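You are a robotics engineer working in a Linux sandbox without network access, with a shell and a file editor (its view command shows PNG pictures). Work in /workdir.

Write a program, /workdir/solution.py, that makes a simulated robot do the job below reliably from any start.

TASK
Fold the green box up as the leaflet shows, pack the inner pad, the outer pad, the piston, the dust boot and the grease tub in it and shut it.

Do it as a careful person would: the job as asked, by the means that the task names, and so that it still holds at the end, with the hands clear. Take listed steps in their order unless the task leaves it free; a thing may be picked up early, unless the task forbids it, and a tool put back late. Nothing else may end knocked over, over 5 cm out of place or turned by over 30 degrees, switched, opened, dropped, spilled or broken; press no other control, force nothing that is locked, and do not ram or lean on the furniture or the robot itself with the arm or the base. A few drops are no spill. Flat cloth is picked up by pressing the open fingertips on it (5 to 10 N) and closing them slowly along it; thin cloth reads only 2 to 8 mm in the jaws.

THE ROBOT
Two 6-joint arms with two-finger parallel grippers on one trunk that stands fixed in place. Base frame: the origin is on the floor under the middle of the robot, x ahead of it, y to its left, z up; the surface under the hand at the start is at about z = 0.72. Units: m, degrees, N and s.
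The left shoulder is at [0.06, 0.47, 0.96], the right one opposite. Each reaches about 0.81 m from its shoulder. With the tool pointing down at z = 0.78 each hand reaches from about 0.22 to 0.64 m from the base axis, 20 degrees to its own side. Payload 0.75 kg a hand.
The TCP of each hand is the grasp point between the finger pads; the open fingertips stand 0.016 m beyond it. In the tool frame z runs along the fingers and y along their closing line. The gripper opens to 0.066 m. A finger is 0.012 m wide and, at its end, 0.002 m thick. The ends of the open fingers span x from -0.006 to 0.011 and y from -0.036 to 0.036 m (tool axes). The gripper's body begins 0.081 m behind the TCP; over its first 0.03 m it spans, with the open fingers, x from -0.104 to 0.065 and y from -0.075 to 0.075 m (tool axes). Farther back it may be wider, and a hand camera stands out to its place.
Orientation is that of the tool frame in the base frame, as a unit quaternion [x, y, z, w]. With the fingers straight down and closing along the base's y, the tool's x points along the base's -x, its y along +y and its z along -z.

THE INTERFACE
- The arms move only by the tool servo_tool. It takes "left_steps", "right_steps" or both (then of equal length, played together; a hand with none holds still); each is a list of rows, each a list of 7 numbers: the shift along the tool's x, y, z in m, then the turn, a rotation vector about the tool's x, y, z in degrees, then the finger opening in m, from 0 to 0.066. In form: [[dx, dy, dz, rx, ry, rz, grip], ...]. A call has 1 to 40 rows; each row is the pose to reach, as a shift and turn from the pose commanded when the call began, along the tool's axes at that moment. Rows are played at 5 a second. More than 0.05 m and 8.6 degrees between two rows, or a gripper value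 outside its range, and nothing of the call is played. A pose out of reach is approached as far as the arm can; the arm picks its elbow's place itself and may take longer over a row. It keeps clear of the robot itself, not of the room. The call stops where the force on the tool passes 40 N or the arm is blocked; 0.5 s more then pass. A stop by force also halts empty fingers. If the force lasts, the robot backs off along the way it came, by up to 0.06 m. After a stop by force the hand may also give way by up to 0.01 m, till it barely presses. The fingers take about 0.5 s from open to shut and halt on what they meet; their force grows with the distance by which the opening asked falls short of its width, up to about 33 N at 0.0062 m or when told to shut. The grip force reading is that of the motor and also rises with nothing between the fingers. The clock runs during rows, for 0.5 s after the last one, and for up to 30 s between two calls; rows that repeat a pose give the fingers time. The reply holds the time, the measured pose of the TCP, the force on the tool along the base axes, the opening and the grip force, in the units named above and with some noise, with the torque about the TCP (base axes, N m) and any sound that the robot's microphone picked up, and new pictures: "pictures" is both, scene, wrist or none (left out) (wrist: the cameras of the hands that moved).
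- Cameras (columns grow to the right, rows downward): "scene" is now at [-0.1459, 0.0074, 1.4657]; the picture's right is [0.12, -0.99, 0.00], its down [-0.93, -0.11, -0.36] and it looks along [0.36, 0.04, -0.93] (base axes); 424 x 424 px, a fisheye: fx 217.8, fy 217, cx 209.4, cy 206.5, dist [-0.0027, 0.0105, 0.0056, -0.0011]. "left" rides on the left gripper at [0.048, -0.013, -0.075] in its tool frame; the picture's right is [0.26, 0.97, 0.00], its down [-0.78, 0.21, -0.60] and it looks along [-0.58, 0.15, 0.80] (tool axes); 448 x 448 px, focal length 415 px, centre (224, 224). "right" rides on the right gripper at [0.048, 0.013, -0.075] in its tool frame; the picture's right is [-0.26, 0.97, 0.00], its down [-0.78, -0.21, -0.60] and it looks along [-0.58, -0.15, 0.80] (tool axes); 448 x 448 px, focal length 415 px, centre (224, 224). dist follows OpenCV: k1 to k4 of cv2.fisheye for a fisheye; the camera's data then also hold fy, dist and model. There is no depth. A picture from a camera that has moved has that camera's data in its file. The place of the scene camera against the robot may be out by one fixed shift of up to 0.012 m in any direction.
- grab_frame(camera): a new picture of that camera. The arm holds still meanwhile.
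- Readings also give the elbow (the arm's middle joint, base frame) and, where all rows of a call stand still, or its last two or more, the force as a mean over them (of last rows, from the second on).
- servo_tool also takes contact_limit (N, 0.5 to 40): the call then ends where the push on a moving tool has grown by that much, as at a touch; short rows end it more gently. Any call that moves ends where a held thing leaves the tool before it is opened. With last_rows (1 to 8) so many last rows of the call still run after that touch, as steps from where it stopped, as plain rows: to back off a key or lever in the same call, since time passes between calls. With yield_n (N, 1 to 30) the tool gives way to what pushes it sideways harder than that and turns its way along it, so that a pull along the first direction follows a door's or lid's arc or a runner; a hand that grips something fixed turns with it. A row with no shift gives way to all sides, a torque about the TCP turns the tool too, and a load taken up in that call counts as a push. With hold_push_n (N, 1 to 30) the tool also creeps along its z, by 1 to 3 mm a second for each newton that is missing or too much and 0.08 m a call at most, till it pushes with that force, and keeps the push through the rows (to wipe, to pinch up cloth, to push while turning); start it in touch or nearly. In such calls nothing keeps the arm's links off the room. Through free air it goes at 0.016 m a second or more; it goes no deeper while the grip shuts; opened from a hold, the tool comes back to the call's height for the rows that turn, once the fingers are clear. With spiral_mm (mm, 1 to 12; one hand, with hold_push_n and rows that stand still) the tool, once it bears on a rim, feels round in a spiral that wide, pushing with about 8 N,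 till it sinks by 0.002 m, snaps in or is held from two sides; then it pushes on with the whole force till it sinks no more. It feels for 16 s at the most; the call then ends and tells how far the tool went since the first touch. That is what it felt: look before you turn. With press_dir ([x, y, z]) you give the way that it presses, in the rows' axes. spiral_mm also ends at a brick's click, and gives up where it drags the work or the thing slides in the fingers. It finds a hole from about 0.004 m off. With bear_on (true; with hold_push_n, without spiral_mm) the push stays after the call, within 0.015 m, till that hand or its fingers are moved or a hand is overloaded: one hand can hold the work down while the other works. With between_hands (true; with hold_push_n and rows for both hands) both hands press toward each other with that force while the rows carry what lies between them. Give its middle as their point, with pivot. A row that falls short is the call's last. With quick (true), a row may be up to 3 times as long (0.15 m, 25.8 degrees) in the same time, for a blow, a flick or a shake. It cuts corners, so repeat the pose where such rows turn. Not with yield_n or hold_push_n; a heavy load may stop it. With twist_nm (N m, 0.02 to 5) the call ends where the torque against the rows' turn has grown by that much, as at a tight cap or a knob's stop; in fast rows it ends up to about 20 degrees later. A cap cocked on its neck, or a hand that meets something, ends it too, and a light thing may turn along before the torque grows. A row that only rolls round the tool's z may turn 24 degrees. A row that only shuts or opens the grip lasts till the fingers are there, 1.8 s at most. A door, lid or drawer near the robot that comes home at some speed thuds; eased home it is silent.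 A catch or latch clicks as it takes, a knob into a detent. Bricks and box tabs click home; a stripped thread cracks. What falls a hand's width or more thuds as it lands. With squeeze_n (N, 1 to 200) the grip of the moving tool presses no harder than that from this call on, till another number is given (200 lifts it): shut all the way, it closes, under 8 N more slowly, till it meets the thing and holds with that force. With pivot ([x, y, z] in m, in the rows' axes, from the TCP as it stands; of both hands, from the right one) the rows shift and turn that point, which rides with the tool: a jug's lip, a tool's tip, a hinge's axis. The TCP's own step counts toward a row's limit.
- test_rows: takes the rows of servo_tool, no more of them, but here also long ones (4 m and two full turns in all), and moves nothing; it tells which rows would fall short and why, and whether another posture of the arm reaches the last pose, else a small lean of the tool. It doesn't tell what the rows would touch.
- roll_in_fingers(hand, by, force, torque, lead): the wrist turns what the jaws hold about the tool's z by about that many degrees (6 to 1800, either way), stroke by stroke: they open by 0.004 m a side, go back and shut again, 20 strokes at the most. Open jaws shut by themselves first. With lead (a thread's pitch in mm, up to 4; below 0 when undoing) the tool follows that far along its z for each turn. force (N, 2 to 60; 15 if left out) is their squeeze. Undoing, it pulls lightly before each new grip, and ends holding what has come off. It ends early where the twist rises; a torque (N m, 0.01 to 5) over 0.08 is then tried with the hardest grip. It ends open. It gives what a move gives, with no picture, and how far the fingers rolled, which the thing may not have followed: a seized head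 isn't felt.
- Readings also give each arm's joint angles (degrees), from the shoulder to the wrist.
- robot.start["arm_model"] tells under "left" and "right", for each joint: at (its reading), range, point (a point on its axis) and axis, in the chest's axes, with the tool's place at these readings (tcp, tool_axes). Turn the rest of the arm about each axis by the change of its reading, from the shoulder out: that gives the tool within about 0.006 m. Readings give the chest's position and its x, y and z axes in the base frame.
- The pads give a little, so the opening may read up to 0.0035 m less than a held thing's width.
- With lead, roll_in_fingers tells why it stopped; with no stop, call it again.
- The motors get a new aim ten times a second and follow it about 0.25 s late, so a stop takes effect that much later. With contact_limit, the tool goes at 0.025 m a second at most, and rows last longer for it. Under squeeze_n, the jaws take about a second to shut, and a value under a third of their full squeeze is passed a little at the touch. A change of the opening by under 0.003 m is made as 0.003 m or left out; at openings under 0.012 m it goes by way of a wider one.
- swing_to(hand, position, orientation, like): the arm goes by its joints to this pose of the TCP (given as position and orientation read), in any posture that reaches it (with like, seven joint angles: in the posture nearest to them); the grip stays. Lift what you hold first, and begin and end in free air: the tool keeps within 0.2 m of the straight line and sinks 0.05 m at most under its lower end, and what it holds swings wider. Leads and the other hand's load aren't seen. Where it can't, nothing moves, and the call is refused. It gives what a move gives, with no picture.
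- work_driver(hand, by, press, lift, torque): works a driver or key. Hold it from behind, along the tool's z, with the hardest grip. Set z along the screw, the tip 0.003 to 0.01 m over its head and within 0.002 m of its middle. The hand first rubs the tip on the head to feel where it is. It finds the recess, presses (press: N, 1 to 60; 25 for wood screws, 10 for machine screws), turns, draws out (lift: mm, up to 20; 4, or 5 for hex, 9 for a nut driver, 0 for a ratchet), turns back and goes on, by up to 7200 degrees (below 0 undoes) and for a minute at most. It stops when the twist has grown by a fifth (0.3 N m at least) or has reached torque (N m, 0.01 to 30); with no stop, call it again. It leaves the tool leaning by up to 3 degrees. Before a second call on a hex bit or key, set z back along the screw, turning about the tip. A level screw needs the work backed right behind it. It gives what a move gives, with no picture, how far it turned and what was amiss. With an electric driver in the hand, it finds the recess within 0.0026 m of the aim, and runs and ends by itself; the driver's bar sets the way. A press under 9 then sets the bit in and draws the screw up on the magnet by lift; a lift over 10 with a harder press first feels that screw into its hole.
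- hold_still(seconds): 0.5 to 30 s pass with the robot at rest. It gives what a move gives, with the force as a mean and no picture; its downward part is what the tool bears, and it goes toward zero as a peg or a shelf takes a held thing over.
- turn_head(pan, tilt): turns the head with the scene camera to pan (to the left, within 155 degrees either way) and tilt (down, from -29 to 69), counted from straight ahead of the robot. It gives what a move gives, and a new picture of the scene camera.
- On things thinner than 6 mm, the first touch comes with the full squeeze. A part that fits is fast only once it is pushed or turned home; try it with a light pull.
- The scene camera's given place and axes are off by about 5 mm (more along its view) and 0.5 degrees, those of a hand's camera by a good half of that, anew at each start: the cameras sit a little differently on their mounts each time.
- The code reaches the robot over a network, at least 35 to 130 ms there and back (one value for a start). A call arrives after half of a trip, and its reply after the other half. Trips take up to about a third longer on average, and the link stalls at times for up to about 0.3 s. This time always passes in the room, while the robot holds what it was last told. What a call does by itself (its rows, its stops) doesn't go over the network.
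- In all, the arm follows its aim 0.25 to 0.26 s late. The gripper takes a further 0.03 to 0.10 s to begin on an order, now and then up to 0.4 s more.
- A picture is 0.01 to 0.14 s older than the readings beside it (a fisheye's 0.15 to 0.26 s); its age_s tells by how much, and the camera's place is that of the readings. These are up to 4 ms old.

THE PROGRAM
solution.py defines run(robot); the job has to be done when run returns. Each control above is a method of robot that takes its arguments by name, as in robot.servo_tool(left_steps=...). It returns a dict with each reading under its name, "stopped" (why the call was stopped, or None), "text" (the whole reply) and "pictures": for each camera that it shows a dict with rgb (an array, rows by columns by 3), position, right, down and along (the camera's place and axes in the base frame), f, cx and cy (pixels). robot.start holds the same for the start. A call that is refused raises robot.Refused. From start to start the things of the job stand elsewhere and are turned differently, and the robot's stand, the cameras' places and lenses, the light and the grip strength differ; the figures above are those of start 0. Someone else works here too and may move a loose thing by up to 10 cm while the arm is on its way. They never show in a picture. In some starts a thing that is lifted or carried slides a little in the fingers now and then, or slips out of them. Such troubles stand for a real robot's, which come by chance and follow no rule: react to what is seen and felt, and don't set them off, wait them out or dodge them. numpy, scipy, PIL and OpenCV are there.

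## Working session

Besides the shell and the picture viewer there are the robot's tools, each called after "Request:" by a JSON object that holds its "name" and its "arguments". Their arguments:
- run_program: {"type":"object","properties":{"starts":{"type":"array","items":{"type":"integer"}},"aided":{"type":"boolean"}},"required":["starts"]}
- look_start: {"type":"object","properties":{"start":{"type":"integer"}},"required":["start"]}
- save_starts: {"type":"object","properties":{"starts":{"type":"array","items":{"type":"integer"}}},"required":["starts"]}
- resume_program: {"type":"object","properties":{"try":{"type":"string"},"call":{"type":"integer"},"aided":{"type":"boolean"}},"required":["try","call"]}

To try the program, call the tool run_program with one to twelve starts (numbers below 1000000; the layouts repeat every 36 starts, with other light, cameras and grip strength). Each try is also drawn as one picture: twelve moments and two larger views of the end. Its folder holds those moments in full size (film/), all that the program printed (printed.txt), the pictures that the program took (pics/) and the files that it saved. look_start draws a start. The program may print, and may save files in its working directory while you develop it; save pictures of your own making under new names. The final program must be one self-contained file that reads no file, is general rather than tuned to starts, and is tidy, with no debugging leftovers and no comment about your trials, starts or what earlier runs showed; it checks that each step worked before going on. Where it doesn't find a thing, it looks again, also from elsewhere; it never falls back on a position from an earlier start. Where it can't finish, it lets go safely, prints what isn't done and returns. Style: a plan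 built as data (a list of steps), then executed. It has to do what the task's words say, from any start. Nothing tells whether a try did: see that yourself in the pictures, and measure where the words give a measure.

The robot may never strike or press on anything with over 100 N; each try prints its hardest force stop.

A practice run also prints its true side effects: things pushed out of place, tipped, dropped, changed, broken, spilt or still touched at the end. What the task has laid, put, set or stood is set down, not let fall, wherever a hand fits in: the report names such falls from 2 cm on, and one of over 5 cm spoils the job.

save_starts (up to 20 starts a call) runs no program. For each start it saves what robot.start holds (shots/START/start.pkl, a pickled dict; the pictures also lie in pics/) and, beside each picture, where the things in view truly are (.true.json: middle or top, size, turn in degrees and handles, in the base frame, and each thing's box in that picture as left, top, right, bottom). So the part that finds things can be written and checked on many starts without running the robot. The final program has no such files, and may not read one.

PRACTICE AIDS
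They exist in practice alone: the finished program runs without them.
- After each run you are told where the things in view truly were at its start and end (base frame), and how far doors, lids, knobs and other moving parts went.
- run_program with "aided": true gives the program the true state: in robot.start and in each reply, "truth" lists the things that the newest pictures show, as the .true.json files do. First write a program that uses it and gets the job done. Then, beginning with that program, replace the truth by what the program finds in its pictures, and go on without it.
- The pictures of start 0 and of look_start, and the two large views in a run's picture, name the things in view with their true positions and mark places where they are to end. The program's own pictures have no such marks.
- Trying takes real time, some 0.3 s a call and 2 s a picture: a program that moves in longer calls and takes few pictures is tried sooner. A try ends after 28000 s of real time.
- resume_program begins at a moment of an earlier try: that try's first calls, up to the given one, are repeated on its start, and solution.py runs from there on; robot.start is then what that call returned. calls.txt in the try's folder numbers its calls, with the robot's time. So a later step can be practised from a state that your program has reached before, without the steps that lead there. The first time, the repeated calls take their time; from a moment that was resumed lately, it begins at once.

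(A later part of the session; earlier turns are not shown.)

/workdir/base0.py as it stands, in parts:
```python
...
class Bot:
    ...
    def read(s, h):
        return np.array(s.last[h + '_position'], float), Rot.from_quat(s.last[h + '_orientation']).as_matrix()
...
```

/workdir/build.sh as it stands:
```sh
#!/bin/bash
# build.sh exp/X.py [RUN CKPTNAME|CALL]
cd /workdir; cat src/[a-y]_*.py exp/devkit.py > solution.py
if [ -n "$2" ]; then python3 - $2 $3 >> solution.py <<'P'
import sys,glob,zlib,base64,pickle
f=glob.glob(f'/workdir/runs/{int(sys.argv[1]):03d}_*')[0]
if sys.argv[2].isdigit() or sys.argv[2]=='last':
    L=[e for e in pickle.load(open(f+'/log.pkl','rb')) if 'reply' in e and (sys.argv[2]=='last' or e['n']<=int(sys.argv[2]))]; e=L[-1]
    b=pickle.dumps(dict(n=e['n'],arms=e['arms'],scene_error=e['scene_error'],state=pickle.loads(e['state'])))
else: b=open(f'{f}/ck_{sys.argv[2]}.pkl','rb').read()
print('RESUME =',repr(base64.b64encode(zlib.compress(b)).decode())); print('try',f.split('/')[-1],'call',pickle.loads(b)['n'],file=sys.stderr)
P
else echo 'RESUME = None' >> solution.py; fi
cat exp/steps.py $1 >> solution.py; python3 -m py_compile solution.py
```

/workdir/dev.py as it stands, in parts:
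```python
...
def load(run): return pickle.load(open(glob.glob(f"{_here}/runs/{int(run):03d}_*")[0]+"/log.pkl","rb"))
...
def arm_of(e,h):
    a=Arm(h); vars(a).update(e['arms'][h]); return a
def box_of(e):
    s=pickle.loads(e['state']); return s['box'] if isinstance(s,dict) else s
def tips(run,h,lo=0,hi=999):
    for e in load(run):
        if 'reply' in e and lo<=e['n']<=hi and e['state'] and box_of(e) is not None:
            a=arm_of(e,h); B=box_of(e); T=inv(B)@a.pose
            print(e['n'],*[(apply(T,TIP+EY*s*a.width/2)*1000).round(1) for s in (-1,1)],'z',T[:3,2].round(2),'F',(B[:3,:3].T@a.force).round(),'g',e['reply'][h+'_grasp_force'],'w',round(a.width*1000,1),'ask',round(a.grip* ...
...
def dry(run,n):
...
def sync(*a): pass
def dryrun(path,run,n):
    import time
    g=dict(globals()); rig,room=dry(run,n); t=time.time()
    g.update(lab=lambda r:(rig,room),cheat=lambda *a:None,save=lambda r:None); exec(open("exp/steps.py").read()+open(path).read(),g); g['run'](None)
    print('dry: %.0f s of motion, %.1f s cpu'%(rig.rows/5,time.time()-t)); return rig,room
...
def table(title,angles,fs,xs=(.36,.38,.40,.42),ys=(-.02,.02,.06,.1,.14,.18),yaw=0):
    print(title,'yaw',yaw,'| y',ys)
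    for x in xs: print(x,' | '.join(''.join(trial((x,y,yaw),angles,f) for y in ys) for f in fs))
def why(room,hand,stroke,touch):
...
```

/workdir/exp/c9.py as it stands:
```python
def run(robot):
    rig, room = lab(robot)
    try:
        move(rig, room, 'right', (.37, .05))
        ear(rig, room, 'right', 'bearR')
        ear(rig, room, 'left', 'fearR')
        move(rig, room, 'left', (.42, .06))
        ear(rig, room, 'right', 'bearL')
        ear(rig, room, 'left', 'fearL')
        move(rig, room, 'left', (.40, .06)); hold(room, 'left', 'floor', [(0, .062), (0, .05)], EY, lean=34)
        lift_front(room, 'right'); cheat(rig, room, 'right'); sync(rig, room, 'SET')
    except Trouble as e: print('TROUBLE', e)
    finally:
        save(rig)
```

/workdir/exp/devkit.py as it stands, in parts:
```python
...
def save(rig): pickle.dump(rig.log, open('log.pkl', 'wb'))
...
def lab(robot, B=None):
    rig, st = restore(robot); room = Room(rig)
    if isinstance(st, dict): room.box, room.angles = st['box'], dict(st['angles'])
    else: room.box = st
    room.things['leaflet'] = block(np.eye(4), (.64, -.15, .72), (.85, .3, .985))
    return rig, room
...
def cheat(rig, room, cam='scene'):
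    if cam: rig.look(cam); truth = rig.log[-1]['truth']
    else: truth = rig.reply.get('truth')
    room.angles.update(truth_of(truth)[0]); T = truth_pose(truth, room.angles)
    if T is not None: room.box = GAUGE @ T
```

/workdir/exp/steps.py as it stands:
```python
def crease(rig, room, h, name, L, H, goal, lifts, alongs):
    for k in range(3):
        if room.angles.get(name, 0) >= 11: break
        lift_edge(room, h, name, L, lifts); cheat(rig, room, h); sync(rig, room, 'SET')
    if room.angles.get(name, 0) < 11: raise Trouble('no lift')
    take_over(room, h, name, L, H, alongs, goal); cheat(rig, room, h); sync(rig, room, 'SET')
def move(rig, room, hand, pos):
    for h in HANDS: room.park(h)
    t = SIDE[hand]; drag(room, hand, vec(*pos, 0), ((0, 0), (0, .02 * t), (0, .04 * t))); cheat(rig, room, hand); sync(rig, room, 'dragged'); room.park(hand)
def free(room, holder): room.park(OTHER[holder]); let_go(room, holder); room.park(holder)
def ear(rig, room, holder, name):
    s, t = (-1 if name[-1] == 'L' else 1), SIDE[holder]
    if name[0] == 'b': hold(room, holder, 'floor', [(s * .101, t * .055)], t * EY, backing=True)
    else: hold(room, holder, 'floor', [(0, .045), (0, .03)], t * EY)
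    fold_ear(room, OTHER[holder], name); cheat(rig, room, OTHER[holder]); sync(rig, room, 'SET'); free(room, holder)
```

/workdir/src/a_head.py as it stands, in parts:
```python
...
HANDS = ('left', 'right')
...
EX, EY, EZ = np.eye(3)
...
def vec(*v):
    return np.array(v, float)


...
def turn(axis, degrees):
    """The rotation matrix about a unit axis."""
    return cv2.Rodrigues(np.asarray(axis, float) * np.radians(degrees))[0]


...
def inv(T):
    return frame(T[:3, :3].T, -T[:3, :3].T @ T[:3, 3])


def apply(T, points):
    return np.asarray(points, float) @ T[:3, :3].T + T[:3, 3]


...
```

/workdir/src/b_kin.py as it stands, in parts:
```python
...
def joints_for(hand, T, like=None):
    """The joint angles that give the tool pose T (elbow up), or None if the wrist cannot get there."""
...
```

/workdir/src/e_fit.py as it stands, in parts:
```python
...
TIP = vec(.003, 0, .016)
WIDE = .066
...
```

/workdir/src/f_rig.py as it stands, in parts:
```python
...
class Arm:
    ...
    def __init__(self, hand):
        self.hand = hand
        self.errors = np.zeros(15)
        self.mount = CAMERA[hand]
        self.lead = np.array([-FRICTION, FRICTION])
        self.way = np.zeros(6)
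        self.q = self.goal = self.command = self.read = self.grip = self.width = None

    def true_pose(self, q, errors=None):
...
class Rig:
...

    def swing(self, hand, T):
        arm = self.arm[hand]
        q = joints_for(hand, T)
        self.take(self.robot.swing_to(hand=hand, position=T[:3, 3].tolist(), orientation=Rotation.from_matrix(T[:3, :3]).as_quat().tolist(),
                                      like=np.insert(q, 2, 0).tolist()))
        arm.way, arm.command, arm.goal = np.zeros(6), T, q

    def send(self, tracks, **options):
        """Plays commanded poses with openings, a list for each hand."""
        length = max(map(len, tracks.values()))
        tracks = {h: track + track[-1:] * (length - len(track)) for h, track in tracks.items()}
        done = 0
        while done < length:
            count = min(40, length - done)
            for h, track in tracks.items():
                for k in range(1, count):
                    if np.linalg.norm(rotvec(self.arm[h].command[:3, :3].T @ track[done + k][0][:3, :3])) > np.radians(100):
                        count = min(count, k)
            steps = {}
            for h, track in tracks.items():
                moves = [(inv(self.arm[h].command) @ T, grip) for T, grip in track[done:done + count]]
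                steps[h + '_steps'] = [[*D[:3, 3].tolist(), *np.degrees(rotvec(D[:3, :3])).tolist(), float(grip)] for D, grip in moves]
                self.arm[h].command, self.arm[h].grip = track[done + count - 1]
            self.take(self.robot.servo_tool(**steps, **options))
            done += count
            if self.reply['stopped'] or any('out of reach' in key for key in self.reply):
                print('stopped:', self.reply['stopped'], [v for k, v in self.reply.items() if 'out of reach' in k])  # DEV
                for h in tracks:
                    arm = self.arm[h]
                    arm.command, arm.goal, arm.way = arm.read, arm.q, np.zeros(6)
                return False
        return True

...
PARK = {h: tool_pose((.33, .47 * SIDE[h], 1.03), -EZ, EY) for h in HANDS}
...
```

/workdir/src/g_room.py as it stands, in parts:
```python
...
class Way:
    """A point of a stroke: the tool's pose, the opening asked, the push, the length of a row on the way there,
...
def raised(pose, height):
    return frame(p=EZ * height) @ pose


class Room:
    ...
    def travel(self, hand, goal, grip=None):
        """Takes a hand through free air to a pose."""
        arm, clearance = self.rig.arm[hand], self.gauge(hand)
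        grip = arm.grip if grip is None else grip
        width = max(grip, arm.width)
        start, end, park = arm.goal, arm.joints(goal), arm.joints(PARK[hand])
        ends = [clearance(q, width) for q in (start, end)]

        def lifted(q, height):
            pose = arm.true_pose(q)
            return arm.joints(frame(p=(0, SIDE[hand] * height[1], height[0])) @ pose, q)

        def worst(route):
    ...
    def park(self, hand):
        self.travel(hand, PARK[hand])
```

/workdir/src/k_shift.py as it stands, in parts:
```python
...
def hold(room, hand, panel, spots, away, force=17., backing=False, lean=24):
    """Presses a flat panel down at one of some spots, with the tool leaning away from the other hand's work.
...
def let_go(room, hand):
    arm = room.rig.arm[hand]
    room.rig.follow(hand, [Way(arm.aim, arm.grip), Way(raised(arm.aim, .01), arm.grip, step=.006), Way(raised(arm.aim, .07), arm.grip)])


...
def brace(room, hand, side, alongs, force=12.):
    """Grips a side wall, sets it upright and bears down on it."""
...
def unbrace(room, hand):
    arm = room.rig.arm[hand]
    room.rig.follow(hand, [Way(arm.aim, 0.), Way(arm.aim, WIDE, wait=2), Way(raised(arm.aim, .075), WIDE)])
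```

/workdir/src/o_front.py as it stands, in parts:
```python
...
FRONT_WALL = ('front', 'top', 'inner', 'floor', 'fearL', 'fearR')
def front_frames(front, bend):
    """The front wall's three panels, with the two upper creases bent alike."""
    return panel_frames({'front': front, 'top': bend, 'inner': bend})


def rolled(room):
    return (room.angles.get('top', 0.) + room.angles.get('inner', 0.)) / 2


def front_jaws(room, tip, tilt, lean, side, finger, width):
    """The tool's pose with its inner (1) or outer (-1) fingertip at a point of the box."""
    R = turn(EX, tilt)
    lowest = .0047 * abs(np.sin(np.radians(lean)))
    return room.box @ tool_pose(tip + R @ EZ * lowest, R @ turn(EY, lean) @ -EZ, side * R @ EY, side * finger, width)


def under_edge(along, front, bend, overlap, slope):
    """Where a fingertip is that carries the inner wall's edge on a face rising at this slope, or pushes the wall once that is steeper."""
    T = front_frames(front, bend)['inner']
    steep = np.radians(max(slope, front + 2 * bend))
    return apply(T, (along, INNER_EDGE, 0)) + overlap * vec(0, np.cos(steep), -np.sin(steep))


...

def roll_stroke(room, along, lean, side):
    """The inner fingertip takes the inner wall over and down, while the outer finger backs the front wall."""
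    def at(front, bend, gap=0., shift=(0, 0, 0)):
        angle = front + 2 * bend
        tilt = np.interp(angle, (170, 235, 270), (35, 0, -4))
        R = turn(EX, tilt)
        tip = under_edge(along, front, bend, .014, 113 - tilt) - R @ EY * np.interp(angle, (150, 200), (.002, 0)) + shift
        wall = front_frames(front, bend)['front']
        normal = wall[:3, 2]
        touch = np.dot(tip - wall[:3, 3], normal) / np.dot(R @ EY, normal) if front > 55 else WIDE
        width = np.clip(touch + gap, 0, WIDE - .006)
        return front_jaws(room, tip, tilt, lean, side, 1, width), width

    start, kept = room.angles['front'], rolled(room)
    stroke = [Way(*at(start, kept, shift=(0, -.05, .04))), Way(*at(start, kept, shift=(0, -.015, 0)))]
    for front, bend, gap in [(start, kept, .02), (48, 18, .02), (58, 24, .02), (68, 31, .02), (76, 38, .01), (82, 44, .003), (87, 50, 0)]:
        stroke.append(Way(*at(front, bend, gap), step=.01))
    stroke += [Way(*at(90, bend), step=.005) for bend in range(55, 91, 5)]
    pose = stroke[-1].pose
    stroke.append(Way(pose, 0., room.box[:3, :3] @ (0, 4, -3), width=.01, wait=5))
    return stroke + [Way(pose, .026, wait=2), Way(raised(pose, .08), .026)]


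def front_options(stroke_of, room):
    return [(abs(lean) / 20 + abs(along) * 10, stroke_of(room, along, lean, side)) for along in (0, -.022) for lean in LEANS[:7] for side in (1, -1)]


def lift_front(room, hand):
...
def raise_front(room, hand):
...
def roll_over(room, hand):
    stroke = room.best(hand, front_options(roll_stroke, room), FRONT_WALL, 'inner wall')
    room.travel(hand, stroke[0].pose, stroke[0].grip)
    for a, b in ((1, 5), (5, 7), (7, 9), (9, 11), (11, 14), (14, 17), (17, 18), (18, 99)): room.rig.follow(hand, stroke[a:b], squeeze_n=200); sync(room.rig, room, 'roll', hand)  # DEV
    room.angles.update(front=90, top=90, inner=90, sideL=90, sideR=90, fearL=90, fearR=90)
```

```bash
cd /workdir && python3 -c "
from dev import *
tips(33,'right')
print()
tips(32,'right',126,132); tips(32,'right',152,159)
"; cat runs/033*/calls.txt | tail -8 | cut -c1-200
```

```text
190 [-126.5 -548.6  313.6] [-126.5 -548.6  313.6] z [ 0.04  0.06 -1.  ] F [12. -1.  3.] g 15.1 w 0.0 ask 0.0
191 [-126.6 -548.6  313.5] [-126.6 -548.6  313.5] z [ 0.04  0.06 -1.  ] F [11. -1.  2.] g 14.5 w 0.0 ask 0.0
192 [  8.5 -35.3 121.1] [  8.5 -35.3 121.1] z [ 0.27  0.34 -0.9 ] F [-12. -15.   2.] g 14.9 w 0.0 ask 0.0
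193 [-46.6 -69.4   9.6] [-46.6 -69.4   9.6] z [ 0.24  0.3  -0.93] F [ 8. 12. -8.] g 15.6 w 0.0 ask 0.0
194 [-34.2 -55.7 101.3] [-34.2 -55.7 101.3] z [ 0.26  0.34 -0.9 ] F [ 0. -0. -8.] g 14.9 w 0.0 ask 0.0
196 [-114.8 -544.3  312.6] [-114.8 -544.3  312.6] z [ 0.04  0.07 -1.  ] F [12. -0.  3.] g 15.3 w 0.0 ask 0.0

127 [ -30.5 -563.5  311.2] [ -30.5 -563.5  311.2] z [ 0. -0. -1.] F [13.  1.  3.] g 15.1 w 0.0 ask 0.0
128 [ -30.7 -563.6  311.2] [ -30.7 -563.6  311.2] z [-0. -0. -1.] F [11.  1.  2.] g 15.3 w 0.0 ask 0.0
129 [  0.9 -43.   85.4] [  0.9 -43.   85.4] z [ 0.19  0.32 -0.93] F [ -8. -15.   3.] g 15.0 w 0.0 ask 0.0
130 [  2.6 -33.7   4.5] [  2.6 -33.7   4.5] z [ 0.19  0.32 -0.93] F [-1. -4. 18.] g 15.2 w 0.0 ask 0.0
131 [ -0.5 -40.8  65.6] [ -0.5 -40.8  65.6] z [ 0.18  0.31 -0.93] F [ 0. -0. -8.] g 15.4 w 0.0 ask 0.0
152 [-39.8 -58.2  67.1] [-39.8 -58.2  67.1] z [ 0.01  0.39 -0.92] F [-1. -0. -9.] g 15.2 w 0.0 ask 0.0
153 [ -56.8 -569.1  310.1] [ -56.8 -569.1  310.1] z [ 0. -0. -1.] F [13. -0.  2.] g 15.3 w 0.0 ask 0.0
154 [ -58.5 -570.8  310.3] [ -58.5 -570.8  310.3] z [ 0.   -0.01 -1.  ] F [ 9. -0. -0.] g 15.2 w 0.0 ask 0.0
155 [ -58.8 -570.8  310.3] [ -58.8 -570.8  310.3] z [-0.   -0.01 -1.  ] F [ 9. -1.  1.] g 15.3 w 0.0 ask 0.0
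156 [  1.6 -41.1  82.8] [  1.6 -41.1  82.8] z [ 0.2   0.32 -0.93] F [ -9. -17.   4.] g 15.3 w 0.0 ask 0.0
157 [ 48.9 -64.8   4.3] [ 48.9 -64.8   4.3] z [ 0.2   0.31 -0.93] F [-10. -12.  17.] g 15.1 w 0.0 ask 0.0
158 [  2.9 -46.2  68.1] [  2.9 -46.2  68.1] z [ 0.21  0.3  -0.93] F [ 4.  4. -7.] g 14.8 w 0.0 ask 0.0
189 357.4 s servo_tool
190 358.2 s servo_tool
191 359.1 s servo_tool
192 363.6 s servo_tool
193 367.8 s servo_tool
194 369.6 s servo_tool
195 369.7 s grab_frame
196 373.9 s servo_tool
```

```bash
cd /workdir && python3 - <<'E'
s=open('src/f_rig.py').read()
s=s.replace("""                for h in tracks:
                    arm = self.arm[h]
                    arm.command, arm.goal""","""                for h in HANDS if self.reply['stopped'] else tracks:
                    arm = self.arm[h]
                    arm.command, arm.goal""")
open('src/f_rig.py','w').write(s)
s=open('exp/c9.py').read()
s=s.replace("    try:\n","    try:\n        rig.swing('right', PARK['right'])\n",1)
open('exp/c9.py','w').write(s)
E
./build.sh exp/c9.py 32 last
```

```text
try 032_start34 call 189
```

Request:
{"name": "resume_program", "arguments": {"try": "032_start34", "call": 189, "aided": true}}

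```text
start 34: the program ran to its end; ended at 452 s after 37 calls; force stops 0; side effects: pad box is still touched; picture: runs/034_start34/film.png
truly, at the start (base frame, m): green box middle [0.419, 0.02, 0.721], turned -4.0 degrees; inner pad middle [0.285, -0.14, 0.728], turned -55.0 degrees; green box inside top [0.419, 0.022, 0.723], turned -4.0 degrees; outer pad middle [0.587, -0.21, 0.728], turned -152.0 degrees; piston middle [0.32, -0.273, 0.733], turned 165.0 degrees; dust boot middle [0.4, -0.21, 0.728], turned -4.0 degrees; grease tub middle [0.615, -0.116, 0.732], turned -122.0 degrees; green box back wall middle [0.426, 0.12, 0.721], turned to -0.0 degrees (shut 90.0, open 0.0); green box left side middle [0.293, 0.028, 0.721], turned to 0.0 degrees (shut 90.0, open 0.0); green box front wall middle [0.412, -0.081, 0.721], turned to -0.0 degrees (shut 90.0, open 0.0); green box right side middle [0.544, 0.011, 0.721], turned to 0.0 degrees (shut 90.0, open 0.0); green box left back ear middle [0.3, 0.128, 0.721], turned to 0.0 degrees (shut 90.0, open 0.0); green box right back ear middle [0.551, 0.111, 0.721], turned to 0.0 degrees (shut 90.0, open 0.0); green box wall top middle [0.41, -0.108, 0.721], turned to -0.0 degrees (shut 90.0, open 0.0); green box lid middle [0.432, 0.216, 0.721], turned to 0.0 degrees (shut 90.0, open 0.0); green box left front ear middle [0.286, -0.074, 0.721], turned to -0.0 degrees (shut 90.0, open 0.0)
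truly, at the end (base frame, m): green box middle [0.378, 0.05, 0.721], turned 2.0 degrees; inner pad middle [0.284, -0.19, 0.728], turned -43.0 degrees; green box inside top [0.377, 0.052, 0.723], turned 2.0 degrees; outer pad middle [0.587, -0.21, 0.728], turned -152.0 degrees; piston middle [0.32, -0.273, 0.733], turned 165.0 degrees; dust boot middle [0.4, -0.21, 0.728], turned -4.0 degrees; grease tub middle [0.615, -0.116, 0.732], turned -122.0 degrees; green box left front ear middle [0.264, -0.054, 0.743], turned to -19.3 degrees (shut 90.0, open 0.0); green box left side middle [0.271, 0.047, 0.745], turned to 77.8 degrees (shut 90.0, open 0.0); green box front wall middle [0.38, -0.051, 0.722], turned to 0.0 degrees (shut 90.0, open 0.0); green box inner wall middle [0.382, -0.105, 0.722], turned to 1.0 degrees (shut 90.0, open 0.0); green box left back ear middle [0.26, 0.145, 0.743], turned to -19.3 degrees (shut 90.0, open 0.0); green box back wall middle [0.375, 0.151, 0.722], turned to 0.0 degrees (shut 90.0, open 0.0); green box right front ear middle [0.486, -0.05, 0.745], turned to 1.7 degrees (shut 90.0, open 0.0); green box right side middle [0.484, 0.053, 0.745], turned to 77.3 degrees (shut 90.0, open 0.0); green box right back ear middle [0.481, 0.153, 0.745], turned to 0.4 degrees (shut 90.0, open 0.0)
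truly, parts that move: green box back wall turns from 90 (shut) to 0 (open) degrees: -0 at the start, -0 to 0.8 on the way, 0 at the end; green box left side turns from 90 (shut) to 0 (open) degrees: 0 at the start, 0 to 79.1 on the way, 77.8 at the end; green box front wall turns from 90 (shut) to 0 (open) degrees: -0 at the start, -3 to 0.3 on the way, 0 at the end; green box right side turns from 90 (shut) to 0 (open) degrees: 0 at the start, 0 to 103.2 on the way, 77.3 at the end; green box left back ear turns from 90 (shut) to 0 (open) degrees: 0 at the start, -19.3 to 0 on the way, -19.3 at the end; green box right back ear turns from 90 (shut) to 0 (open) degrees: 0 at the start, -9.5 to 0.6 on the way, 0.4 at the end; green box wall top turns from 90 (shut) to 0 (open) degrees: -0 at the start, -0.1 to 1.1 on the way, 0 at the end; green box lid turns from 90 (shut) to 0 (open) degrees: 0 at the start, -0.1 to 0 on the way, 0 at the end
floor right [ 0.21  0.31 -0.93] cost 1.41 slack 14 gap 16 q [55. 48. 63.  0. 45.  1.]
196 dragged    | bearL -19 bearR -10 fearL -19 fearR -9 sideL 78 sideR 76 | 376 48 721 y0 t0
floor right [-0.    0.52 -0.86] cost 0.63 slack 15 gap 11 q [42. 47. 71. 33. 43. 23.]
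bearR left [-0.13 -0.27 -0.95] cost 0.85 slack 14 gap 36 q [ 28.  49.  62.  21.  69. -71.]
201 bearR      tip 105 84 48.7 miss 4.6 -4.0 13.8 F -5 4 3 w 38.1 g 0 | bearR 1 sideR 78 | 376 49 721 y0 t0
202 bearR      tip 113 37 45.6 miss 7.0 -1.0 14.2 F -20 15 4 w 2.6 g 13 | sideR 75 | 376 49 721 y0 t0
204 SET        |  | 376 49 721 y0 t0
floor left [-0.   -0.41 -0.91] cost 0.01 slack 19 gap 52 q [ 41.  30. 102.  33.  36.  17.]
fearR right [ 0.13  0.4  -0.91] cost 2.47 slack 13 gap 52 q [ 38.  48.  67.  19.  45. 120.]
211 fearR      tip 114 -99 36.8 miss 9.5 -12.3 -3.0 F -9 -17 5 w 42.6 g 0 | fearR 20 front -3 inner 1 sideR 102 top 1 | 376 49 722 y0 t1
212 fearR      tip 112 -39 36.4 miss 2.4 -2.3 3.7 F -8 -11 7 w 1.0 g 0 | fearR 4 front -0 sideR 103 | 380 53 721 y4 t0
214 SET        | fearR 2 sideR 78 top 0 | 376 51 721 y1 t0
floor left [ 0.  0. -1.] cost 0.00 slack 14 gap 41 q [52. 43. 70.  2. 67. -2.]
223 dragged    |  | 377 50 721 y2 t0
floor right [-0.01  0.41 -0.91] cost 2.02 slack 14 gap 7 q [58. 32. 97. 25. 31. 40.]
TROUBLE the left hand cannot get at the bearL
```

```bash
cd /workdir && python3 -c "
from dev import *
tips(34,'left',197,204); print(); tips(34,'left',217,223)
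for e in load(34):
    if 'reply' in e and e['n'] in (200,201,219,220,221):
        a=arm_of(e,'left'); B=box_of(e); print(e['n'],'aim',(apply(inv(B)@a.aim,TIP)*1000).round(1),'cmd-read',((a.command[:3,3]-a.read[:3,3])*1000).round(1))
"
```

```text
197 [-50.2 389.5 320. ] [-50.1 455.4 318.3] z [ 0.03 -0.02 -1.  ] F [ 5. -0.  0.] g 0.0 w 65.9 ask 66.0
198 [-50.3 389.5 320.1] [-50.3 455.4 318.5] z [ 0.03 -0.02 -1.  ] F [4. 0. 0.] g 0.0 w 65.9 ask 66.0
199 [-50.4 389.5 320.2] [-50.3 455.4 318.5] z [ 0.03 -0.02 -1.  ] F [ 4. -1. -0.] g 0.1 w 65.9 ask 66.0
200 [136.9 100.3  88.3] [136.9 100.3  88.3] z [-0.12 -0.29 -0.95] F [-17.   9.   2.] g 15.7 w 0.0 ask 0.0
201 [85.8 84.4 50.7] [123.7  83.   46.7] z [-0.11 -0.29 -0.95] F [-5.  4.  3.] g 0.1 w 38.1 ask 37.8
202 [112.   36.7  45.8] [114.5  36.6  45.5] z [-0.11 -0.28 -0.95] F [-20.  15.   4.] g 13.1 w 2.6 ask 0.0
203 [ 83.2  81.6 100.6] [118.8  80.2  96.9] z [-0.11 -0.29 -0.95] F [-3.  2. -8.] g 0.0 w 35.8 ask 35.5

217 [-36.2 420.  318.3] [-36.2 420.  318.3] z [ 0.03 -0.02 -1.  ] F [12.  0.  6.] g 4.6 w 0.0 ask 0.0
218 [-37.  420.9 318.2] [-37.  420.9 318.2] z [ 0.03 -0.02 -1.  ] F [12. -1.  3.] g 4.3 w 0.0 ask 0.0
219 [-37.1 421.  318.1] [-37.1 421.  318.1] z [ 0.03 -0.02 -1.  ] F [12. -1.  3.] g 4.8 w 0.0 ask 0.0
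220 [ 4.1 -3.3 96.8] [ 4.1 -3.3 96.8] z [ 0.02 -0.02 -1.  ] F [-11.  15.   2.] g 4.3 w 0.0 ask 0.0
221 [53.5 11.7  2.4] [53.5 11.7  2.4] z [ 0.01  0.01 -1.  ] F [-10.  13.   5.] g 4.2 w 0.0 ask 0.0
222 [51.2  6.1 86.9] [51.2  6.1 86.9] z [ 0.02 -0.02 -1.  ] F [ 11. -12.  -4.] g 4.2 w 0.0 ask 0.0
200 aim [134.7 103.3  73.7] cmd-read [ 3.  -1.6 -4.6]
201 aim [100.1  87.8  34.8] cmd-read [ 1.3 -1.3 -4.9]
219 aim [-36.1 419.  310. ] cmd-read [-2.5 -1.   2.7]
220 aim [-0. -0. 83.] cmd-read [ 0.1 -2.4 -4.8]
221 aim [46.3  7.4  3. ] cmd-read [-6.9 -1.1 -7.6]
```

```bash
cd /workdir && python3 - <<'E'
s=open('src/f_rig.py').read()
s=s.replace("""                    arm.command, arm.goal, arm.way = arm.read, arm.q, np.zeros(6)
""","""                    arm.command, arm.goal, arm.way, arm.astray = arm.read, arm.q, np.zeros(6), True
""")
s=s.replace("arm.way, arm.command, arm.goal = np.zeros(6), T, q","arm.way, arm.command, arm.goal, arm.astray = np.zeros(6), T, q, False")
s=s.replace("        self.way = np.zeros(6)\n","        self.way = np.zeros(6)\n        self.astray = False\n")
s=s.replace("q = joints_for(hand, T)\n","q = joints_for(hand, T, like)\n").replace("def swing(self, hand, T):","def swing(self, hand, T, like=None):")
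open('src/f_rig.py','w').write(s)
s=open('src/g_room.py').read()
s=s.replace("""        grip = arm.grip if grip is None else grip
        width = max""","""        if arm.astray:
            self.rig.swing(hand, raised(arm.read, .01), arm.q)
        grip = arm.grip if grip is None else grip
        width = max""")
open('src/g_room.py','w').write(s)
s=open('exp/c9.py').read()
s=s.replace("rig.swing('right', PARK['right'])","for h in HANDS: rig.arm[h].astray = True")
open('exp/c9.py','w').write(s)
E
./build.sh exp/c9.py 32 last
```

```text
try 032_start34 call 189
```

Request:
{"name": "resume_program", "arguments": {"try": "032_start34", "call": 189, "aided": true}}

```text
start 34: the program ran to its end; ended at 541 s after 74 calls; force stops 0; side effects: pad box is still touched; picture: runs/035_start34/film.png
truly, at the start (base frame, m): green box middle [0.419, 0.02, 0.721], turned -4.0 degrees; inner pad middle [0.285, -0.14, 0.728], turned -55.0 degrees; green box inside top [0.419, 0.022, 0.723], turned -4.0 degrees; outer pad middle [0.587, -0.21, 0.728], turned -152.0 degrees; piston middle [0.32, -0.273, 0.733], turned 165.0 degrees; dust boot middle [0.4, -0.21, 0.728], turned -4.0 degrees; grease tub middle [0.615, -0.116, 0.732], turned -122.0 degrees; green box back wall middle [0.426, 0.12, 0.721], turned to -0.0 degrees (shut 90.0, open 0.0); green box left side middle [0.293, 0.028, 0.721], turned to 0.0 degrees (shut 90.0, open 0.0); green box front wall middle [0.412, -0.081, 0.721], turned to -0.0 degrees (shut 90.0, open 0.0); green box right side middle [0.544, 0.011, 0.721], turned to 0.0 degrees (shut 90.0, open 0.0); green box left back ear middle [0.3, 0.128, 0.721], turned to 0.0 degrees (shut 90.0, open 0.0); green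 box right back ear middle [0.551, 0.111, 0.721], turned to 0.0 degrees (shut 90.0, open 0.0); green box wall top middle [0.41, -0.108, 0.721], turned to -0.0 degrees (shut 90.0, open 0.0); green box lid middle [0.432, 0.216, 0.721], turned to 0.0 degrees (shut 90.0, open 0.0); green box left front ear middle [0.286, -0.074, 0.721], turned to -0.0 degrees (shut 90.0, open 0.0)
truly, at the end (base frame, m): green box middle [0.404, 0.057, 0.721], turned 2.0 degrees; inner pad middle [0.284, -0.19, 0.728], turned -43.0 degrees; green box inside top [0.404, 0.059, 0.723], turned 2.0 degrees; outer pad middle [0.587, -0.21, 0.728], turned -152.0 degrees; piston middle [0.32, -0.273, 0.733], turned 165.0 degrees; dust boot middle [0.4, -0.21, 0.728], turned -4.0 degrees; grease tub middle [0.615, -0.116, 0.732], turned -122.0 degrees; green box back wall middle [0.4, 0.158, 0.722], turned to 0.2 degrees (shut 90.0, open 0.0); green box inner wall middle [0.411, -0.096, 0.73], turned to 2.6 degrees (shut 90.0, open 0.0); green box wall top middle [0.41, -0.071, 0.723], turned to 13.5 degrees (shut 90.0, open 0.0); green box front wall middle [0.408, -0.043, 0.722], turned to 0.6 degrees (shut 90.0, open 0.0); green box right front ear middle [0.485, -0.012, 0.751], turned to 90.3 degrees (shut 90.0, open 0.0); green box right side middle [0.511, 0.062, 0.745], turned to 77.5 degrees (shut 90.0, open 0.0); green box lid middle [0.396, 0.253, 0.722], turned to -0.3 degrees (shut 90.0, open 0.0); green box left side middle [0.297, 0.053, 0.745], turned to 77.1 degrees (shut 90.0, open 0.0); green box left lid wing middle [0.28, 0.251, 0.722], turned to 0.4 degrees (shut 90.0, open 0.0)
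truly, parts that move: green box back wall turns from 90 (shut) to 0 (open) degrees: -0 at the start, -0 to 0.2 on the way, 0.2 at the end; green box left side turns from 90 (shut) to 0 (open) degrees: 0 at the start, 0 to 92 on the way, 77.1 at the end; green box front wall turns from 90 (shut) to 0 (open) degrees: -0 at the start, -0.1 to 6.7 on the way, 0.6 at the end; green box right side turns from 90 (shut) to 0 (open) degrees: 0 at the start, 0 to 89.3 on the way, 77.5 at the end; green box left back ear turns from 90 (shut) to 0 (open) degrees: 0 at the start, -19.3 to 172 on the way, 90.8 at the end; green box right back ear turns from 90 (shut) to 0 (open) degrees: 0 at the start, -9.5 to 172 on the way, 90.5 at the end; green box wall top turns from 90 (shut) to 0 (open) degrees: -0 at the start, -0.1 to 36.3 on the way, 13.5 at the end; green box lid turns from 90 (shut) to 0 (open) degrees: 0 at the start, -0.3 to 0 on the way, -0.3 at the end
4 F -17 13 2 w 37.4 g 0 | bearR 64 fearR -10 sideR 89 | 375 50 721 y1 t0
203 bearR      tip 107 40 33.8 miss 0.9 2.2 2.3 F -21 20 5 w 8.0 g 16 | bearR 172 sideR 78 | 376 50 721 y1 t0
205 SET        | bearR 91 | 376 50 721 y1 t0
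floor left [ 0.   -0.41 -0.91] cost 0.01 slack 19 gap 30 q [ 41.  30. 102.  34.  35.  17.]
fearR right [ 0.12  0.4  -0.91] cost 2.51 slack 13 gap 52 q [ 38.  49.  66.  19.  45. 120.]
212 fearR      tip 104 -91 35.4 miss 1.2 -4.5 -3.5 F -12 -13 2 w 42.2 g 0 | fearR 66 sideR 87 | 375 50 721 y1 t0
213 fearR      tip 108 -39 33.8 miss 0.0 -2.7 1.1 F -17 -20 7 w 10.9 g 11 | fearR 172 sideR 78 | 375 50 721 y1 t0
215 SET        | fearR 91 | 375 50 721 y1 t0
floor left [ 0.  0. -1.] cost 0.00 slack 14 gap 33 q [52. 43. 70.  2. 67. -2.]
224 dragged    |  | 423 60 722 y3 t0
floor right [-0.02  0.41 -0.91] cost 0.58 slack 22 gap 11 q [  53.   38.   86.   25.   38. -145.]
bearL left [ 0.01 -0.14 -0.99] cost 1.52 slack 20 gap 11 q [ 52.  19. 118.  10.  37. -42.]
230 bearL      tip -102 97 35.7 miss 0.8 0.2 0.3 F -8 11 4 w 35.2 g 0 | bearL 56 sideL 90 | 423 60 721 y3 t0
231 bearL      tip -103 42 32.7 miss 3.4 2.4 0.7 F -5 13 5 w 7.7 g 13 | bearL 172 sideL 86 | 423 60 721 y3 t0
233 SET        | bearL 91 sideL 78 | 423 60 721 y3 t0
floor left [ 0.02 -0.41 -0.91] cost 0.01 slack 23 gap 19 q [37. 34. 95. 32. 39. 17.]
fearL right [ 0.14  0.01 -0.99] cost 0.08 slack 20 gap 12 q [ 65.  34.  90.  -9.  51. -21.]
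241 fearL      tip -100 -103 31.8 miss 0.1 -3.7 -1.3 F -10 -15 5 w 33.6 g 0 | fearL 46 sideL 92 | 423 60 721 y3 t0
242 fearL      tip -103 -44 31.2 miss 1.3 -4.3 -0.3 F -10 -22 6 w 6.7 g 17 | fearL 172 sideL 83 | 423 60 721 y3 t0
244 SET        | fearL 91 sideL 77 | 423 60 721 y3 t0
floor left [ 0.  0. -1.] cost 0.01 slack 14 gap 33 q [48. 48. 60.  2. 71. -2.]
253 dragged    |  | 402 57 721 y2 t0
floor left [ 0.02 -0.56 -0.83] cost 0.00 slack 20 gap 27 q [ 33.  30. 107.  56.  34. -10.]
inner wall right [-0.    0.07 -1.  ] cost 0.03 slack 14 gap 50 q [46. 39. 79.  3. 57. 44.]
259 rub        tip -3 -144 1.4 miss -2.6 -0.2 -0.9 F -13 -18 9 w 65.9 g 0 |  | 403 56 721 y2 t0
260 rub        tip -2 -140 19.7 miss -2.1 -3.1 -3.1 F -15 -26 5 w 65.9 g 1 | front 7 inner 6 top 7 | 403 57 721 y2 t0
261 rub        tip -0 -125 33.7 miss -0.0 -2.5 -1.8 F -14 -27 7 w 65.9 g 0 | front -0 inner 16 top 36 | 404 57 721 y2 t0
262 rub        tip 0 -151 68.7 miss 0.5 -0.7 -3.6 F 13 14 -5 w 65.9 g 0 | inner 3 top 14 | 404 57 721 y2 t0
263 SET        |  | 404 57 721 y2 t0
```

```bash
cd /workdir && python3 - <<'E'
s=open('src/o_front.py').read()
s=s.replace("""        return front_jaws(room, tip, tilt, lean, side, 1, width), width

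""","""        push = turn(-EX, angle) @ EZ * np.interp(angle, (90, 130, 200, 250), (0, 4, 6, 0)) * (not any(shift))
        return front_jaws(room, tip, tilt, lean, side, 1, width), width, room.box[:3, :3] @ push

""")
s=s.replace("(58, 24, .02), (68, 31, .02), (76, 38, .01), (82, 44, .003), (87, 50, 0)]","(68, 16, .02), (86, 16, .02), (90, 24, .02), (90, 32, .01), (90, 40, .003), (90, 48, 0)]").replace("(48, 18, .02)","(50, 14, .02)")
s=s.replace("(abs(lean) / 20 + abs(along) * 10, stroke_of(room, along, lean, side)) for along in (0, -.022)","(abs(lean) / 20 + abs(along + .022) * 10, stroke_of(room, along, lean, side)) for along in (0, -.022)")
s=s.replace("((1, 5), (5, 7), (7, 9), (9, 11), (11, 14), (14, 17), (17, 18), (18, 99))","((1, 6), (6, 8), (8, 10), (10, 12), (12, 14), (14, 16), (16, 18), (18, 19), (19, 99))")
open('src/o_front.py','w').write(s)
E
cat > exp/c6.py <<'E'
def run(robot):
    rig, room = lab(robot)
    try:
        room.park('right'); let_go(room, 'left'); brace(room, 'left', 'sideL', (.03, .015, .04)); sync(rig, room, 'braced', 'left')
        raise_front(room, 'right'); cheat(rig, room, 'right'); sync(rig, room, 'SET')
        if room.angles['front'] > 15: roll_over(room, 'right'); cheat(rig, room, 'right'); sync(rig, room, 'SET')
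    except Trouble as e: print('TROUBLE', e)
    finally:
        save(rig)
E
python3 -c "
from dev import *
dryrun('exp/c6.py',35,999)" && ./build.sh exp/c6.py 35 last
```

```text
sideL left [-0.1  -0.35 -0.93] cost 0.33 slack 22 gap 16 q [ 51.  26. 104.  29.  41. -58.]
front wall right [-0.02  0.59 -0.81] cost 0.01 slack 21 gap 25 q [ 34.  27. 109.  56.  36. -11.]
inner wall right [-0.02  0.57 -0.82] cost 3.45 slack 7 gap 8 q [ 26.  29. 110.  55.  38. -17.]
dry: 44 s of motion, 0.4 s cputry 035_start34 call 262
```

Request:
{"name": "resume_program", "arguments": {"try": "035_start34", "call": 262, "aided": true}}

```text
start 34: the program ran to its end; ended at 589 s after 27 calls; force stops 0; side effects: pad box left side is still touched; picture: runs/036_start34/film.png
truly, at the start (base frame, m): green box middle [0.419, 0.02, 0.721], turned -4.0 degrees; inner pad middle [0.285, -0.14, 0.728], turned -55.0 degrees; green box inside top [0.419, 0.022, 0.723], turned -4.0 degrees; outer pad middle [0.587, -0.21, 0.728], turned -152.0 degrees; piston middle [0.32, -0.273, 0.733], turned 165.0 degrees; dust boot middle [0.4, -0.21, 0.728], turned -4.0 degrees; grease tub middle [0.615, -0.116, 0.732], turned -122.0 degrees; green box back wall middle [0.426, 0.12, 0.721], turned to -0.0 degrees (shut 90.0, open 0.0); green box left side middle [0.293, 0.028, 0.721], turned to 0.0 degrees (shut 90.0, open 0.0); green box front wall middle [0.412, -0.081, 0.721], turned to -0.0 degrees (shut 90.0, open 0.0); green box right side middle [0.544, 0.011, 0.721], turned to 0.0 degrees (shut 90.0, open 0.0); green box left back ear middle [0.3, 0.128, 0.721], turned to 0.0 degrees (shut 90.0, open 0.0); green box right back ear middle [0.551, 0.111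, 0.721], turned to 0.0 degrees (shut 90.0, open 0.0); green box wall top middle [0.41, -0.108, 0.721], turned to -0.0 degrees (shut 90.0, open 0.0); green box lid middle [0.432, 0.216, 0.721], turned to 0.0 degrees (shut 90.0, open 0.0); green box left front ear middle [0.286, -0.074, 0.721], turned to -0.0 degrees (shut 90.0, open 0.0)
truly, at the end (base frame, m): green box middle [0.406, 0.052, 0.721], turned 0.0 degrees; inner pad middle [0.284, -0.19, 0.728], turned -43.0 degrees; green box inside top [0.406, 0.054, 0.723], turned 0.0 degrees; outer pad middle [0.587, -0.21, 0.728], turned -152.0 degrees; piston middle [0.32, -0.273, 0.733], turned 165.0 degrees; dust boot middle [0.4, -0.21, 0.728], turned -4.0 degrees; grease tub middle [0.615, -0.116, 0.732], turned -122.0 degrees; green box left side middle [0.305, 0.053, 0.746], turned to 92.0 degrees (shut 90.0, open 0.0); green box inner wall middle [0.405, -0.034, 0.778], turned to 57.4 degrees (shut 90.0, open 0.0); green box wall top middle [0.405, -0.054, 0.762], turned to 40.3 degrees (shut 90.0, open 0.0); green box front wall middle [0.405, -0.039, 0.74], turned to 51.2 degrees (shut 90.0, open 0.0); green box right front ear middle [0.483, -0.022, 0.751], turned to 87.6 degrees (shut 90.0, open 0.0); green box back wall middle [0.406, 0.153, 0.722], turned to 0.1 degrees (shut 90.0, open 0.0); green box right side middle [0.512, 0.052, 0.745], turned to 78.0 degrees (shut 90.0, open 0.0); green box left lid wing middle [0.291, 0.252, 0.722], turned to 0.3 degrees (shut 90.0, open 0.0); green box lid middle [0.406, 0.249, 0.722], turned to -0.1 degrees (shut 90.0, open 0.0)
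truly, parts that move: green box back wall turns from 90 (shut) to 0 (open) degrees: -0 at the start, -0 to 0.2 on the way, 0.1 at the end; green box left side turns from 90 (shut) to 0 (open) degrees: 0 at the start, 0 to 92 on the way, 92 at the end; green box front wall turns from 90 (shut) to 0 (open) degrees: -0 at the start, -0.1 to 90.6 on the way, 51.2 at the end; green box right side turns from 90 (shut) to 0 (open) degrees: 0 at the start, 0 to 89.4 on the way, 78 at the end; green box left back ear turns from 90 (shut) to 0 (open) degrees: 0 at the start, -19.3 to 172 on the way, 90.7 at the end; green box right back ear turns from 90 (shut) to 0 (open) degrees: 0 at the start, -9.5 to 172 on the way, 90.4 at the end; green box wall top turns from 90 (shut) to 0 (open) degrees: -0 at the start, -0.1 to 72.7 on the way, 40.3 at the end; green box lid turns from 90 (shut) to 0 (open) degrees: 0 at the start, -0.3 to 0 on the way, -0.1 at the end
sideL left [-0.1  -0.35 -0.93] cost 0.33 slack 22 gap 16 q [ 51.  26. 104.  29.  41. -58.]
266 braced     tip -101 13 15.5 miss 0.7 -1.6 -0.5 F -5 4 12 w 2.6 g 21 | bearL 91 bearR 90 fearL 91 fearR 90 inner 3 sideL 92 top 14 | 405 54 721 y1 t0
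front wall right [-0.02  0.59 -0.81] cost 0.01 slack 21 gap 24 q [ 34.  28. 109.  56.  35. -11.]
272 scoop      tip -23 -152 13.5 miss -1.1 -2.2 -2.5 F -7 -6 7 w 40.0 g 0 |  | 405 54 721 y1 t0
273 scoop      tip -24 -134 51.5 miss -1.9 -0.9 -4.9 F -1 -2 -11 w 40.6 g 0 | front 16 inner 8 top 25 | 405 54 721 y1 t0
274 scoop      tip -22 -106 80.7 miss -0.2 -2.3 -2.5 F -2 -3 -9 w 40.6 g 0 | front 43 sideR 77 top 27 | 405 54 721 y1 t0
275 scoop      tip -22 -81 92.2 miss -0.0 -2.2 0.9 F -10 -12 3 w 40.3 g 1 | front 62 | 405 54 721 y1 t0
276 scoop      tip -22 -55 93.2 miss -0.2 -0.6 2.5 F -11 -13 5 w 40.3 g 0 | front 82 | 405 54 721 y1 t0
277 scoop      tip -22 -185 106.5 miss -0.3 0.9 0.0 F 10 7 -7 w 40.0 g 0 | front 39 inner 4 top 15 | 405 54 721 y1 t0
278 SET        |  | 405 54 721 y1 t0
inner wall right [-0.    0.57 -0.82] cost 3.27 slack 8 gap 8 q [ 28.  27. 111.  55.  37. -15.]
280 roll       tip -1 -85 70.5 miss -1.4 -1.9 -1.2 F -11 -12 4 w 36.5 g 0 | front 86 inner 5 top 19 | 405 54 721 y1 t0
281 roll       tip -1 -68 55.4 miss -1.4 -1.3 -0.3 F -11 -12 10 w 50.2 g 0 | fearR 98 front 91 inner 15 sideR 79 top 42 | 405 54 721 y1 t0
282 roll       tip -1 -61 45.0 miss -1.1 -1.4 1.9 F -12 -13 10 w 42.2 g 0 | fearR 104 inner 18 sideR 84 top 67 | 405 54 721 y1 t0
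283 roll       tip -1 -62 39.1 miss -0.9 -1.4 4.3 F -13 -14 11 w 38.4 g 1 | fearR 103 inner 37 sideR 89 top 71 | 406 54 721 y1 t0
284 roll       tip -1 -62 36.4 miss -0.7 1.7 7.7 F -12 -14 9 w 31.4 g 4 | fearR 93 front 90 inner 51 sideR 87 top 72 | 406 54 721 y1 t0
285 roll       tip 0 -66 34.1 miss 0.1 1.8 11.4 F -16 -22 12 w 22.4 g 8 | fearR 92 inner 70 | 406 54 721 y1 t0
286 roll       tip 2 -70 31.5 miss 2.0 3.1 12.3 F -15 -21 12 w 12.2 g 8 | fearR 90 inner 100 | 406 56 721 y2 t0
287 roll       tip 2 -71 31.3 miss 2.3 2.6 12.0 F -12 -19 15 w 8.6 g 21 | fearL 90 inner 111 sideR 88 top 69 | 407 56 721 y2 t0
288 roll       tip -2 -73 94.1 miss -2.0 0.0 -5.1 F 0 -0 -8 w 25.6 g 0 | fearR 88 front 51 inner 58 sideR 78 top 40 | 406 52 721 y0 t0
289 SET        |  | 406 52 721 y0 t0
```

```bash
cd /workdir && python3 - <<'E'
s=open('src/o_front.py').read()
a=s.index("def roll_stroke"); b=s.index("def front_options")
s=s[:a]+'''def roll_stroke(room, along, lean, side):
    """The inner fingertip takes the inner wall over and down, while the outer finger backs the front wall."""
    def at(tip, tilt, gap, front=90., push=(0, 0), **more):
        wall = front_frames(front, 0)['front']
        touch = np.dot(tip - wall[:3, 3], wall[:3, 2]) / np.dot(turn(EX, tilt)[:, 1], wall[:3, 2]) if front > 55 else WIDE
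        width = np.clip(touch + gap, 0, WIDE - .006)
        return Way(front_jaws(room, tip, tilt, lean, side, 1, width), width, room.box[:3, :3] @ (0, *push), **more)

    def behind(front, bend):
        return under_edge(along, front, bend, .014, 78) - turn(EX, 35)[:, 1] * np.interp(front + 2 * bend, (150, 200), (.002, 0))

    start, kept = room.angles['front'], rolled(room)
    stroke = [at(behind(start, kept) + shift, 35, .02, start) for shift in ((0, -.05, .04), (0, -.015, 0))]
    for front, bend, gap, push in ((start, kept, .02, (0, 0)), (68, 16, .02, (2, 0)), (86, 16, .02, (4, -2)), (90, 24, .02, (4, -3)), (90, 32, .012, (3, -5))):
        stroke.append(at(behind(max(front, start), max(bend, kept)), 35, gap, max(front, start), push, step=.01))
    for y, z, tilt, gap, push in ((-44, 52, 27, 4, (1, -9)), (-44.5, 42, 15, 2, (1, -11)), (-45, 32, 4, 1, (2, -12)), (-46, 21, -4, 0, (4, -12)),
                                  (-50, 14, -7, 0, (5, -11)), (-59, 10, -7, 0, (5, -10)), (-67, 8, -7, 0, (5, -10))):
        stroke.append(at(vec(along, y / 1000, z / 1000), tilt, gap / 1000, push=push, step=.005))
    pose = stroke[-1].pose
    stroke.append(Way(pose, 0., room.box[:3, :3] @ (0, 5, -14), width=.01, wait=4))
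    return stroke + [Way(pose, .03, wait=2), Way(raised(pose, .09), .03)]


'''+s[b:]
s=s.replace("((1, 6), (6, 8), (8, 10), (10, 12), (12, 14), (14, 16), (16, 18), (18, 19), (19, 99))","((1, 7), (7, 8), (8, 9), (9, 10), (10, 11), (11, 12), (12, 13), (13, 14), (14, 15), (15, 99))")
open('src/o_front.py','w').write(s)
E
cat > exp/c7.py <<'E'
def run(robot):
    rig, room = lab(robot)
    try:
        roll_over(room, 'right'); cheat(rig, room, 'right'); sync(rig, room, 'SET')
    except Trouble as e: print('TROUBLE', e)
    finally:
        save(rig)
E
python3 -c "
from dev import *
dryrun('exp/c7.py',36,277)" && ./build.sh exp/c7.py 36 277
```

```text
TROUBLE the right hand cannot get at the inner wall
dry: 0 s of motion, 0.1 s cputry 036_start34 call 277
```

```bash
cd /workdir && python3 -c "
from dev import *
rig,room=dry(36,277)
for along in (0,.02):
  for lean in (0,-8,8,16):
    for side in (1,-1): print(along,lean,side,why(room,'right',roll_stroke(room,along,lean,side),FRONT_WALL))
"
```

```text
0 0 1 slack 1@11 [55. 69. 33. -4. 83. 56.] other -2@11
0 0 -1 slack -2@3 [  40.   36.   95.   50.   34. -177.] other -22@11
0 -8 1 slack 8@11 [ 57.  62.  46. -11.  72.  61.] other -9@11
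0 -8 -1 slack -6@3 [ 43.  33. 101.  54.  23. 181.] other -16@10
0 8 1 slack -90@10 None 
0 8 -1 slack -90@11 None other -19@10
0 16 1 slack -90@10 None 
0 16 -1 slack -90@10 None other 11@9
0.02 0 1 slack -90@11 None 
0.02 0 -1 slack -90@11 None other -15@10
0.02 -8 1 slack 4@11 [ 56.  66.  38. -11.  75.  59.] other 2@11
0.02 -8 -1 slack -2@3 [  41.   35.   97.   51.   25. -177.] other -14@10
0.02 8 1 slack -90@10 None 
0.02 8 -1 slack -90@10 None other 9@9
0.02 16 1 slack -90@9 None 
0.02 16 -1 slack -90@9 None 
```

```bash
cd /workdir && sed -i 's/abs(along + .022) \* 10, stroke_of(room, along, lean, side)) for along in (0, -.022)/abs(along) * 10, stroke_of(room, along, lean, side)) for along in (0, -.02, .02)/' src/o_front.py && python3 -c "
from dev import *
A=dict(sideL=77,sideR=77,fearL=90,fearR=90,bearL=90,bearR=90,top=14,inner=3)
def f(room):
    brace(room,'left','sideL',(.04,.025)); raise_front(room,'right'); roll_over(room,'right')
def g(room):
    hold(room, 'left', 'floor', [(0, .062), (0, .05)], EY, lean=34); lift_front(room,'right')
table('front',A,[f,g],xs=(.36,.38,.40,.42),ys=(-.04,-.02,0,.02,.04))
"
```

```text
front yaw 0 | y (-0.04, -0.02, 0, 0.02, 0.04)
0.36   5.5  5.5  5.5  5.5  6.3 |   0.0  0.0  0.0  0.0  0.0
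0.38   1.3  1.3  1.3  1.9  2.9 |   0.0  0.0  0.0  0.0  0.0
0.4   1.3  1.3  1.7  2.6  -   |   0.0  0.0  0.0  0.0  0.0
0.42   1.3  1.6  2.4  3.5  -   |   0.0  0.0  0.0  0.0  0.0
```

```bash
cd /workdir && cat > exp/c7.py <<'E'
def run(robot):
    rig, room = lab(robot)
    try:
        unbrace(room, 'left'); move(rig, room, 'left', (.39, .0)); brace(room, 'left', 'sideL', (.04, .025))
        roll_over(room, 'right'); cheat(rig, room, 'right'); sync(rig, room, 'SET')
    except Trouble as e: print('TROUBLE', e)
    finally:
        save(rig)
E
python3 -c "
from dev import *
dryrun('exp/c7.py',36,277)" && ./build.sh exp/c7.py 36 277
```

```text
floor left [ 0.13 -0.16 -0.98] cost 0.40 slack 17 gap 28 q [49. 38. 80.  2. 49. -2.]
sideL left [-0.11 -0.34 -0.93] cost 0.33 slack 25 gap 12 q [ 56.  30.  95.  26.  43. -52.]
inner wall right [-0.    0.57 -0.82] cost 0.26 slack 14 gap 19 q [ 20.  25. 115.  55.  40. -22.]
dry: 49 s of motion, 0.4 s cputry 036_start34 call 277
```

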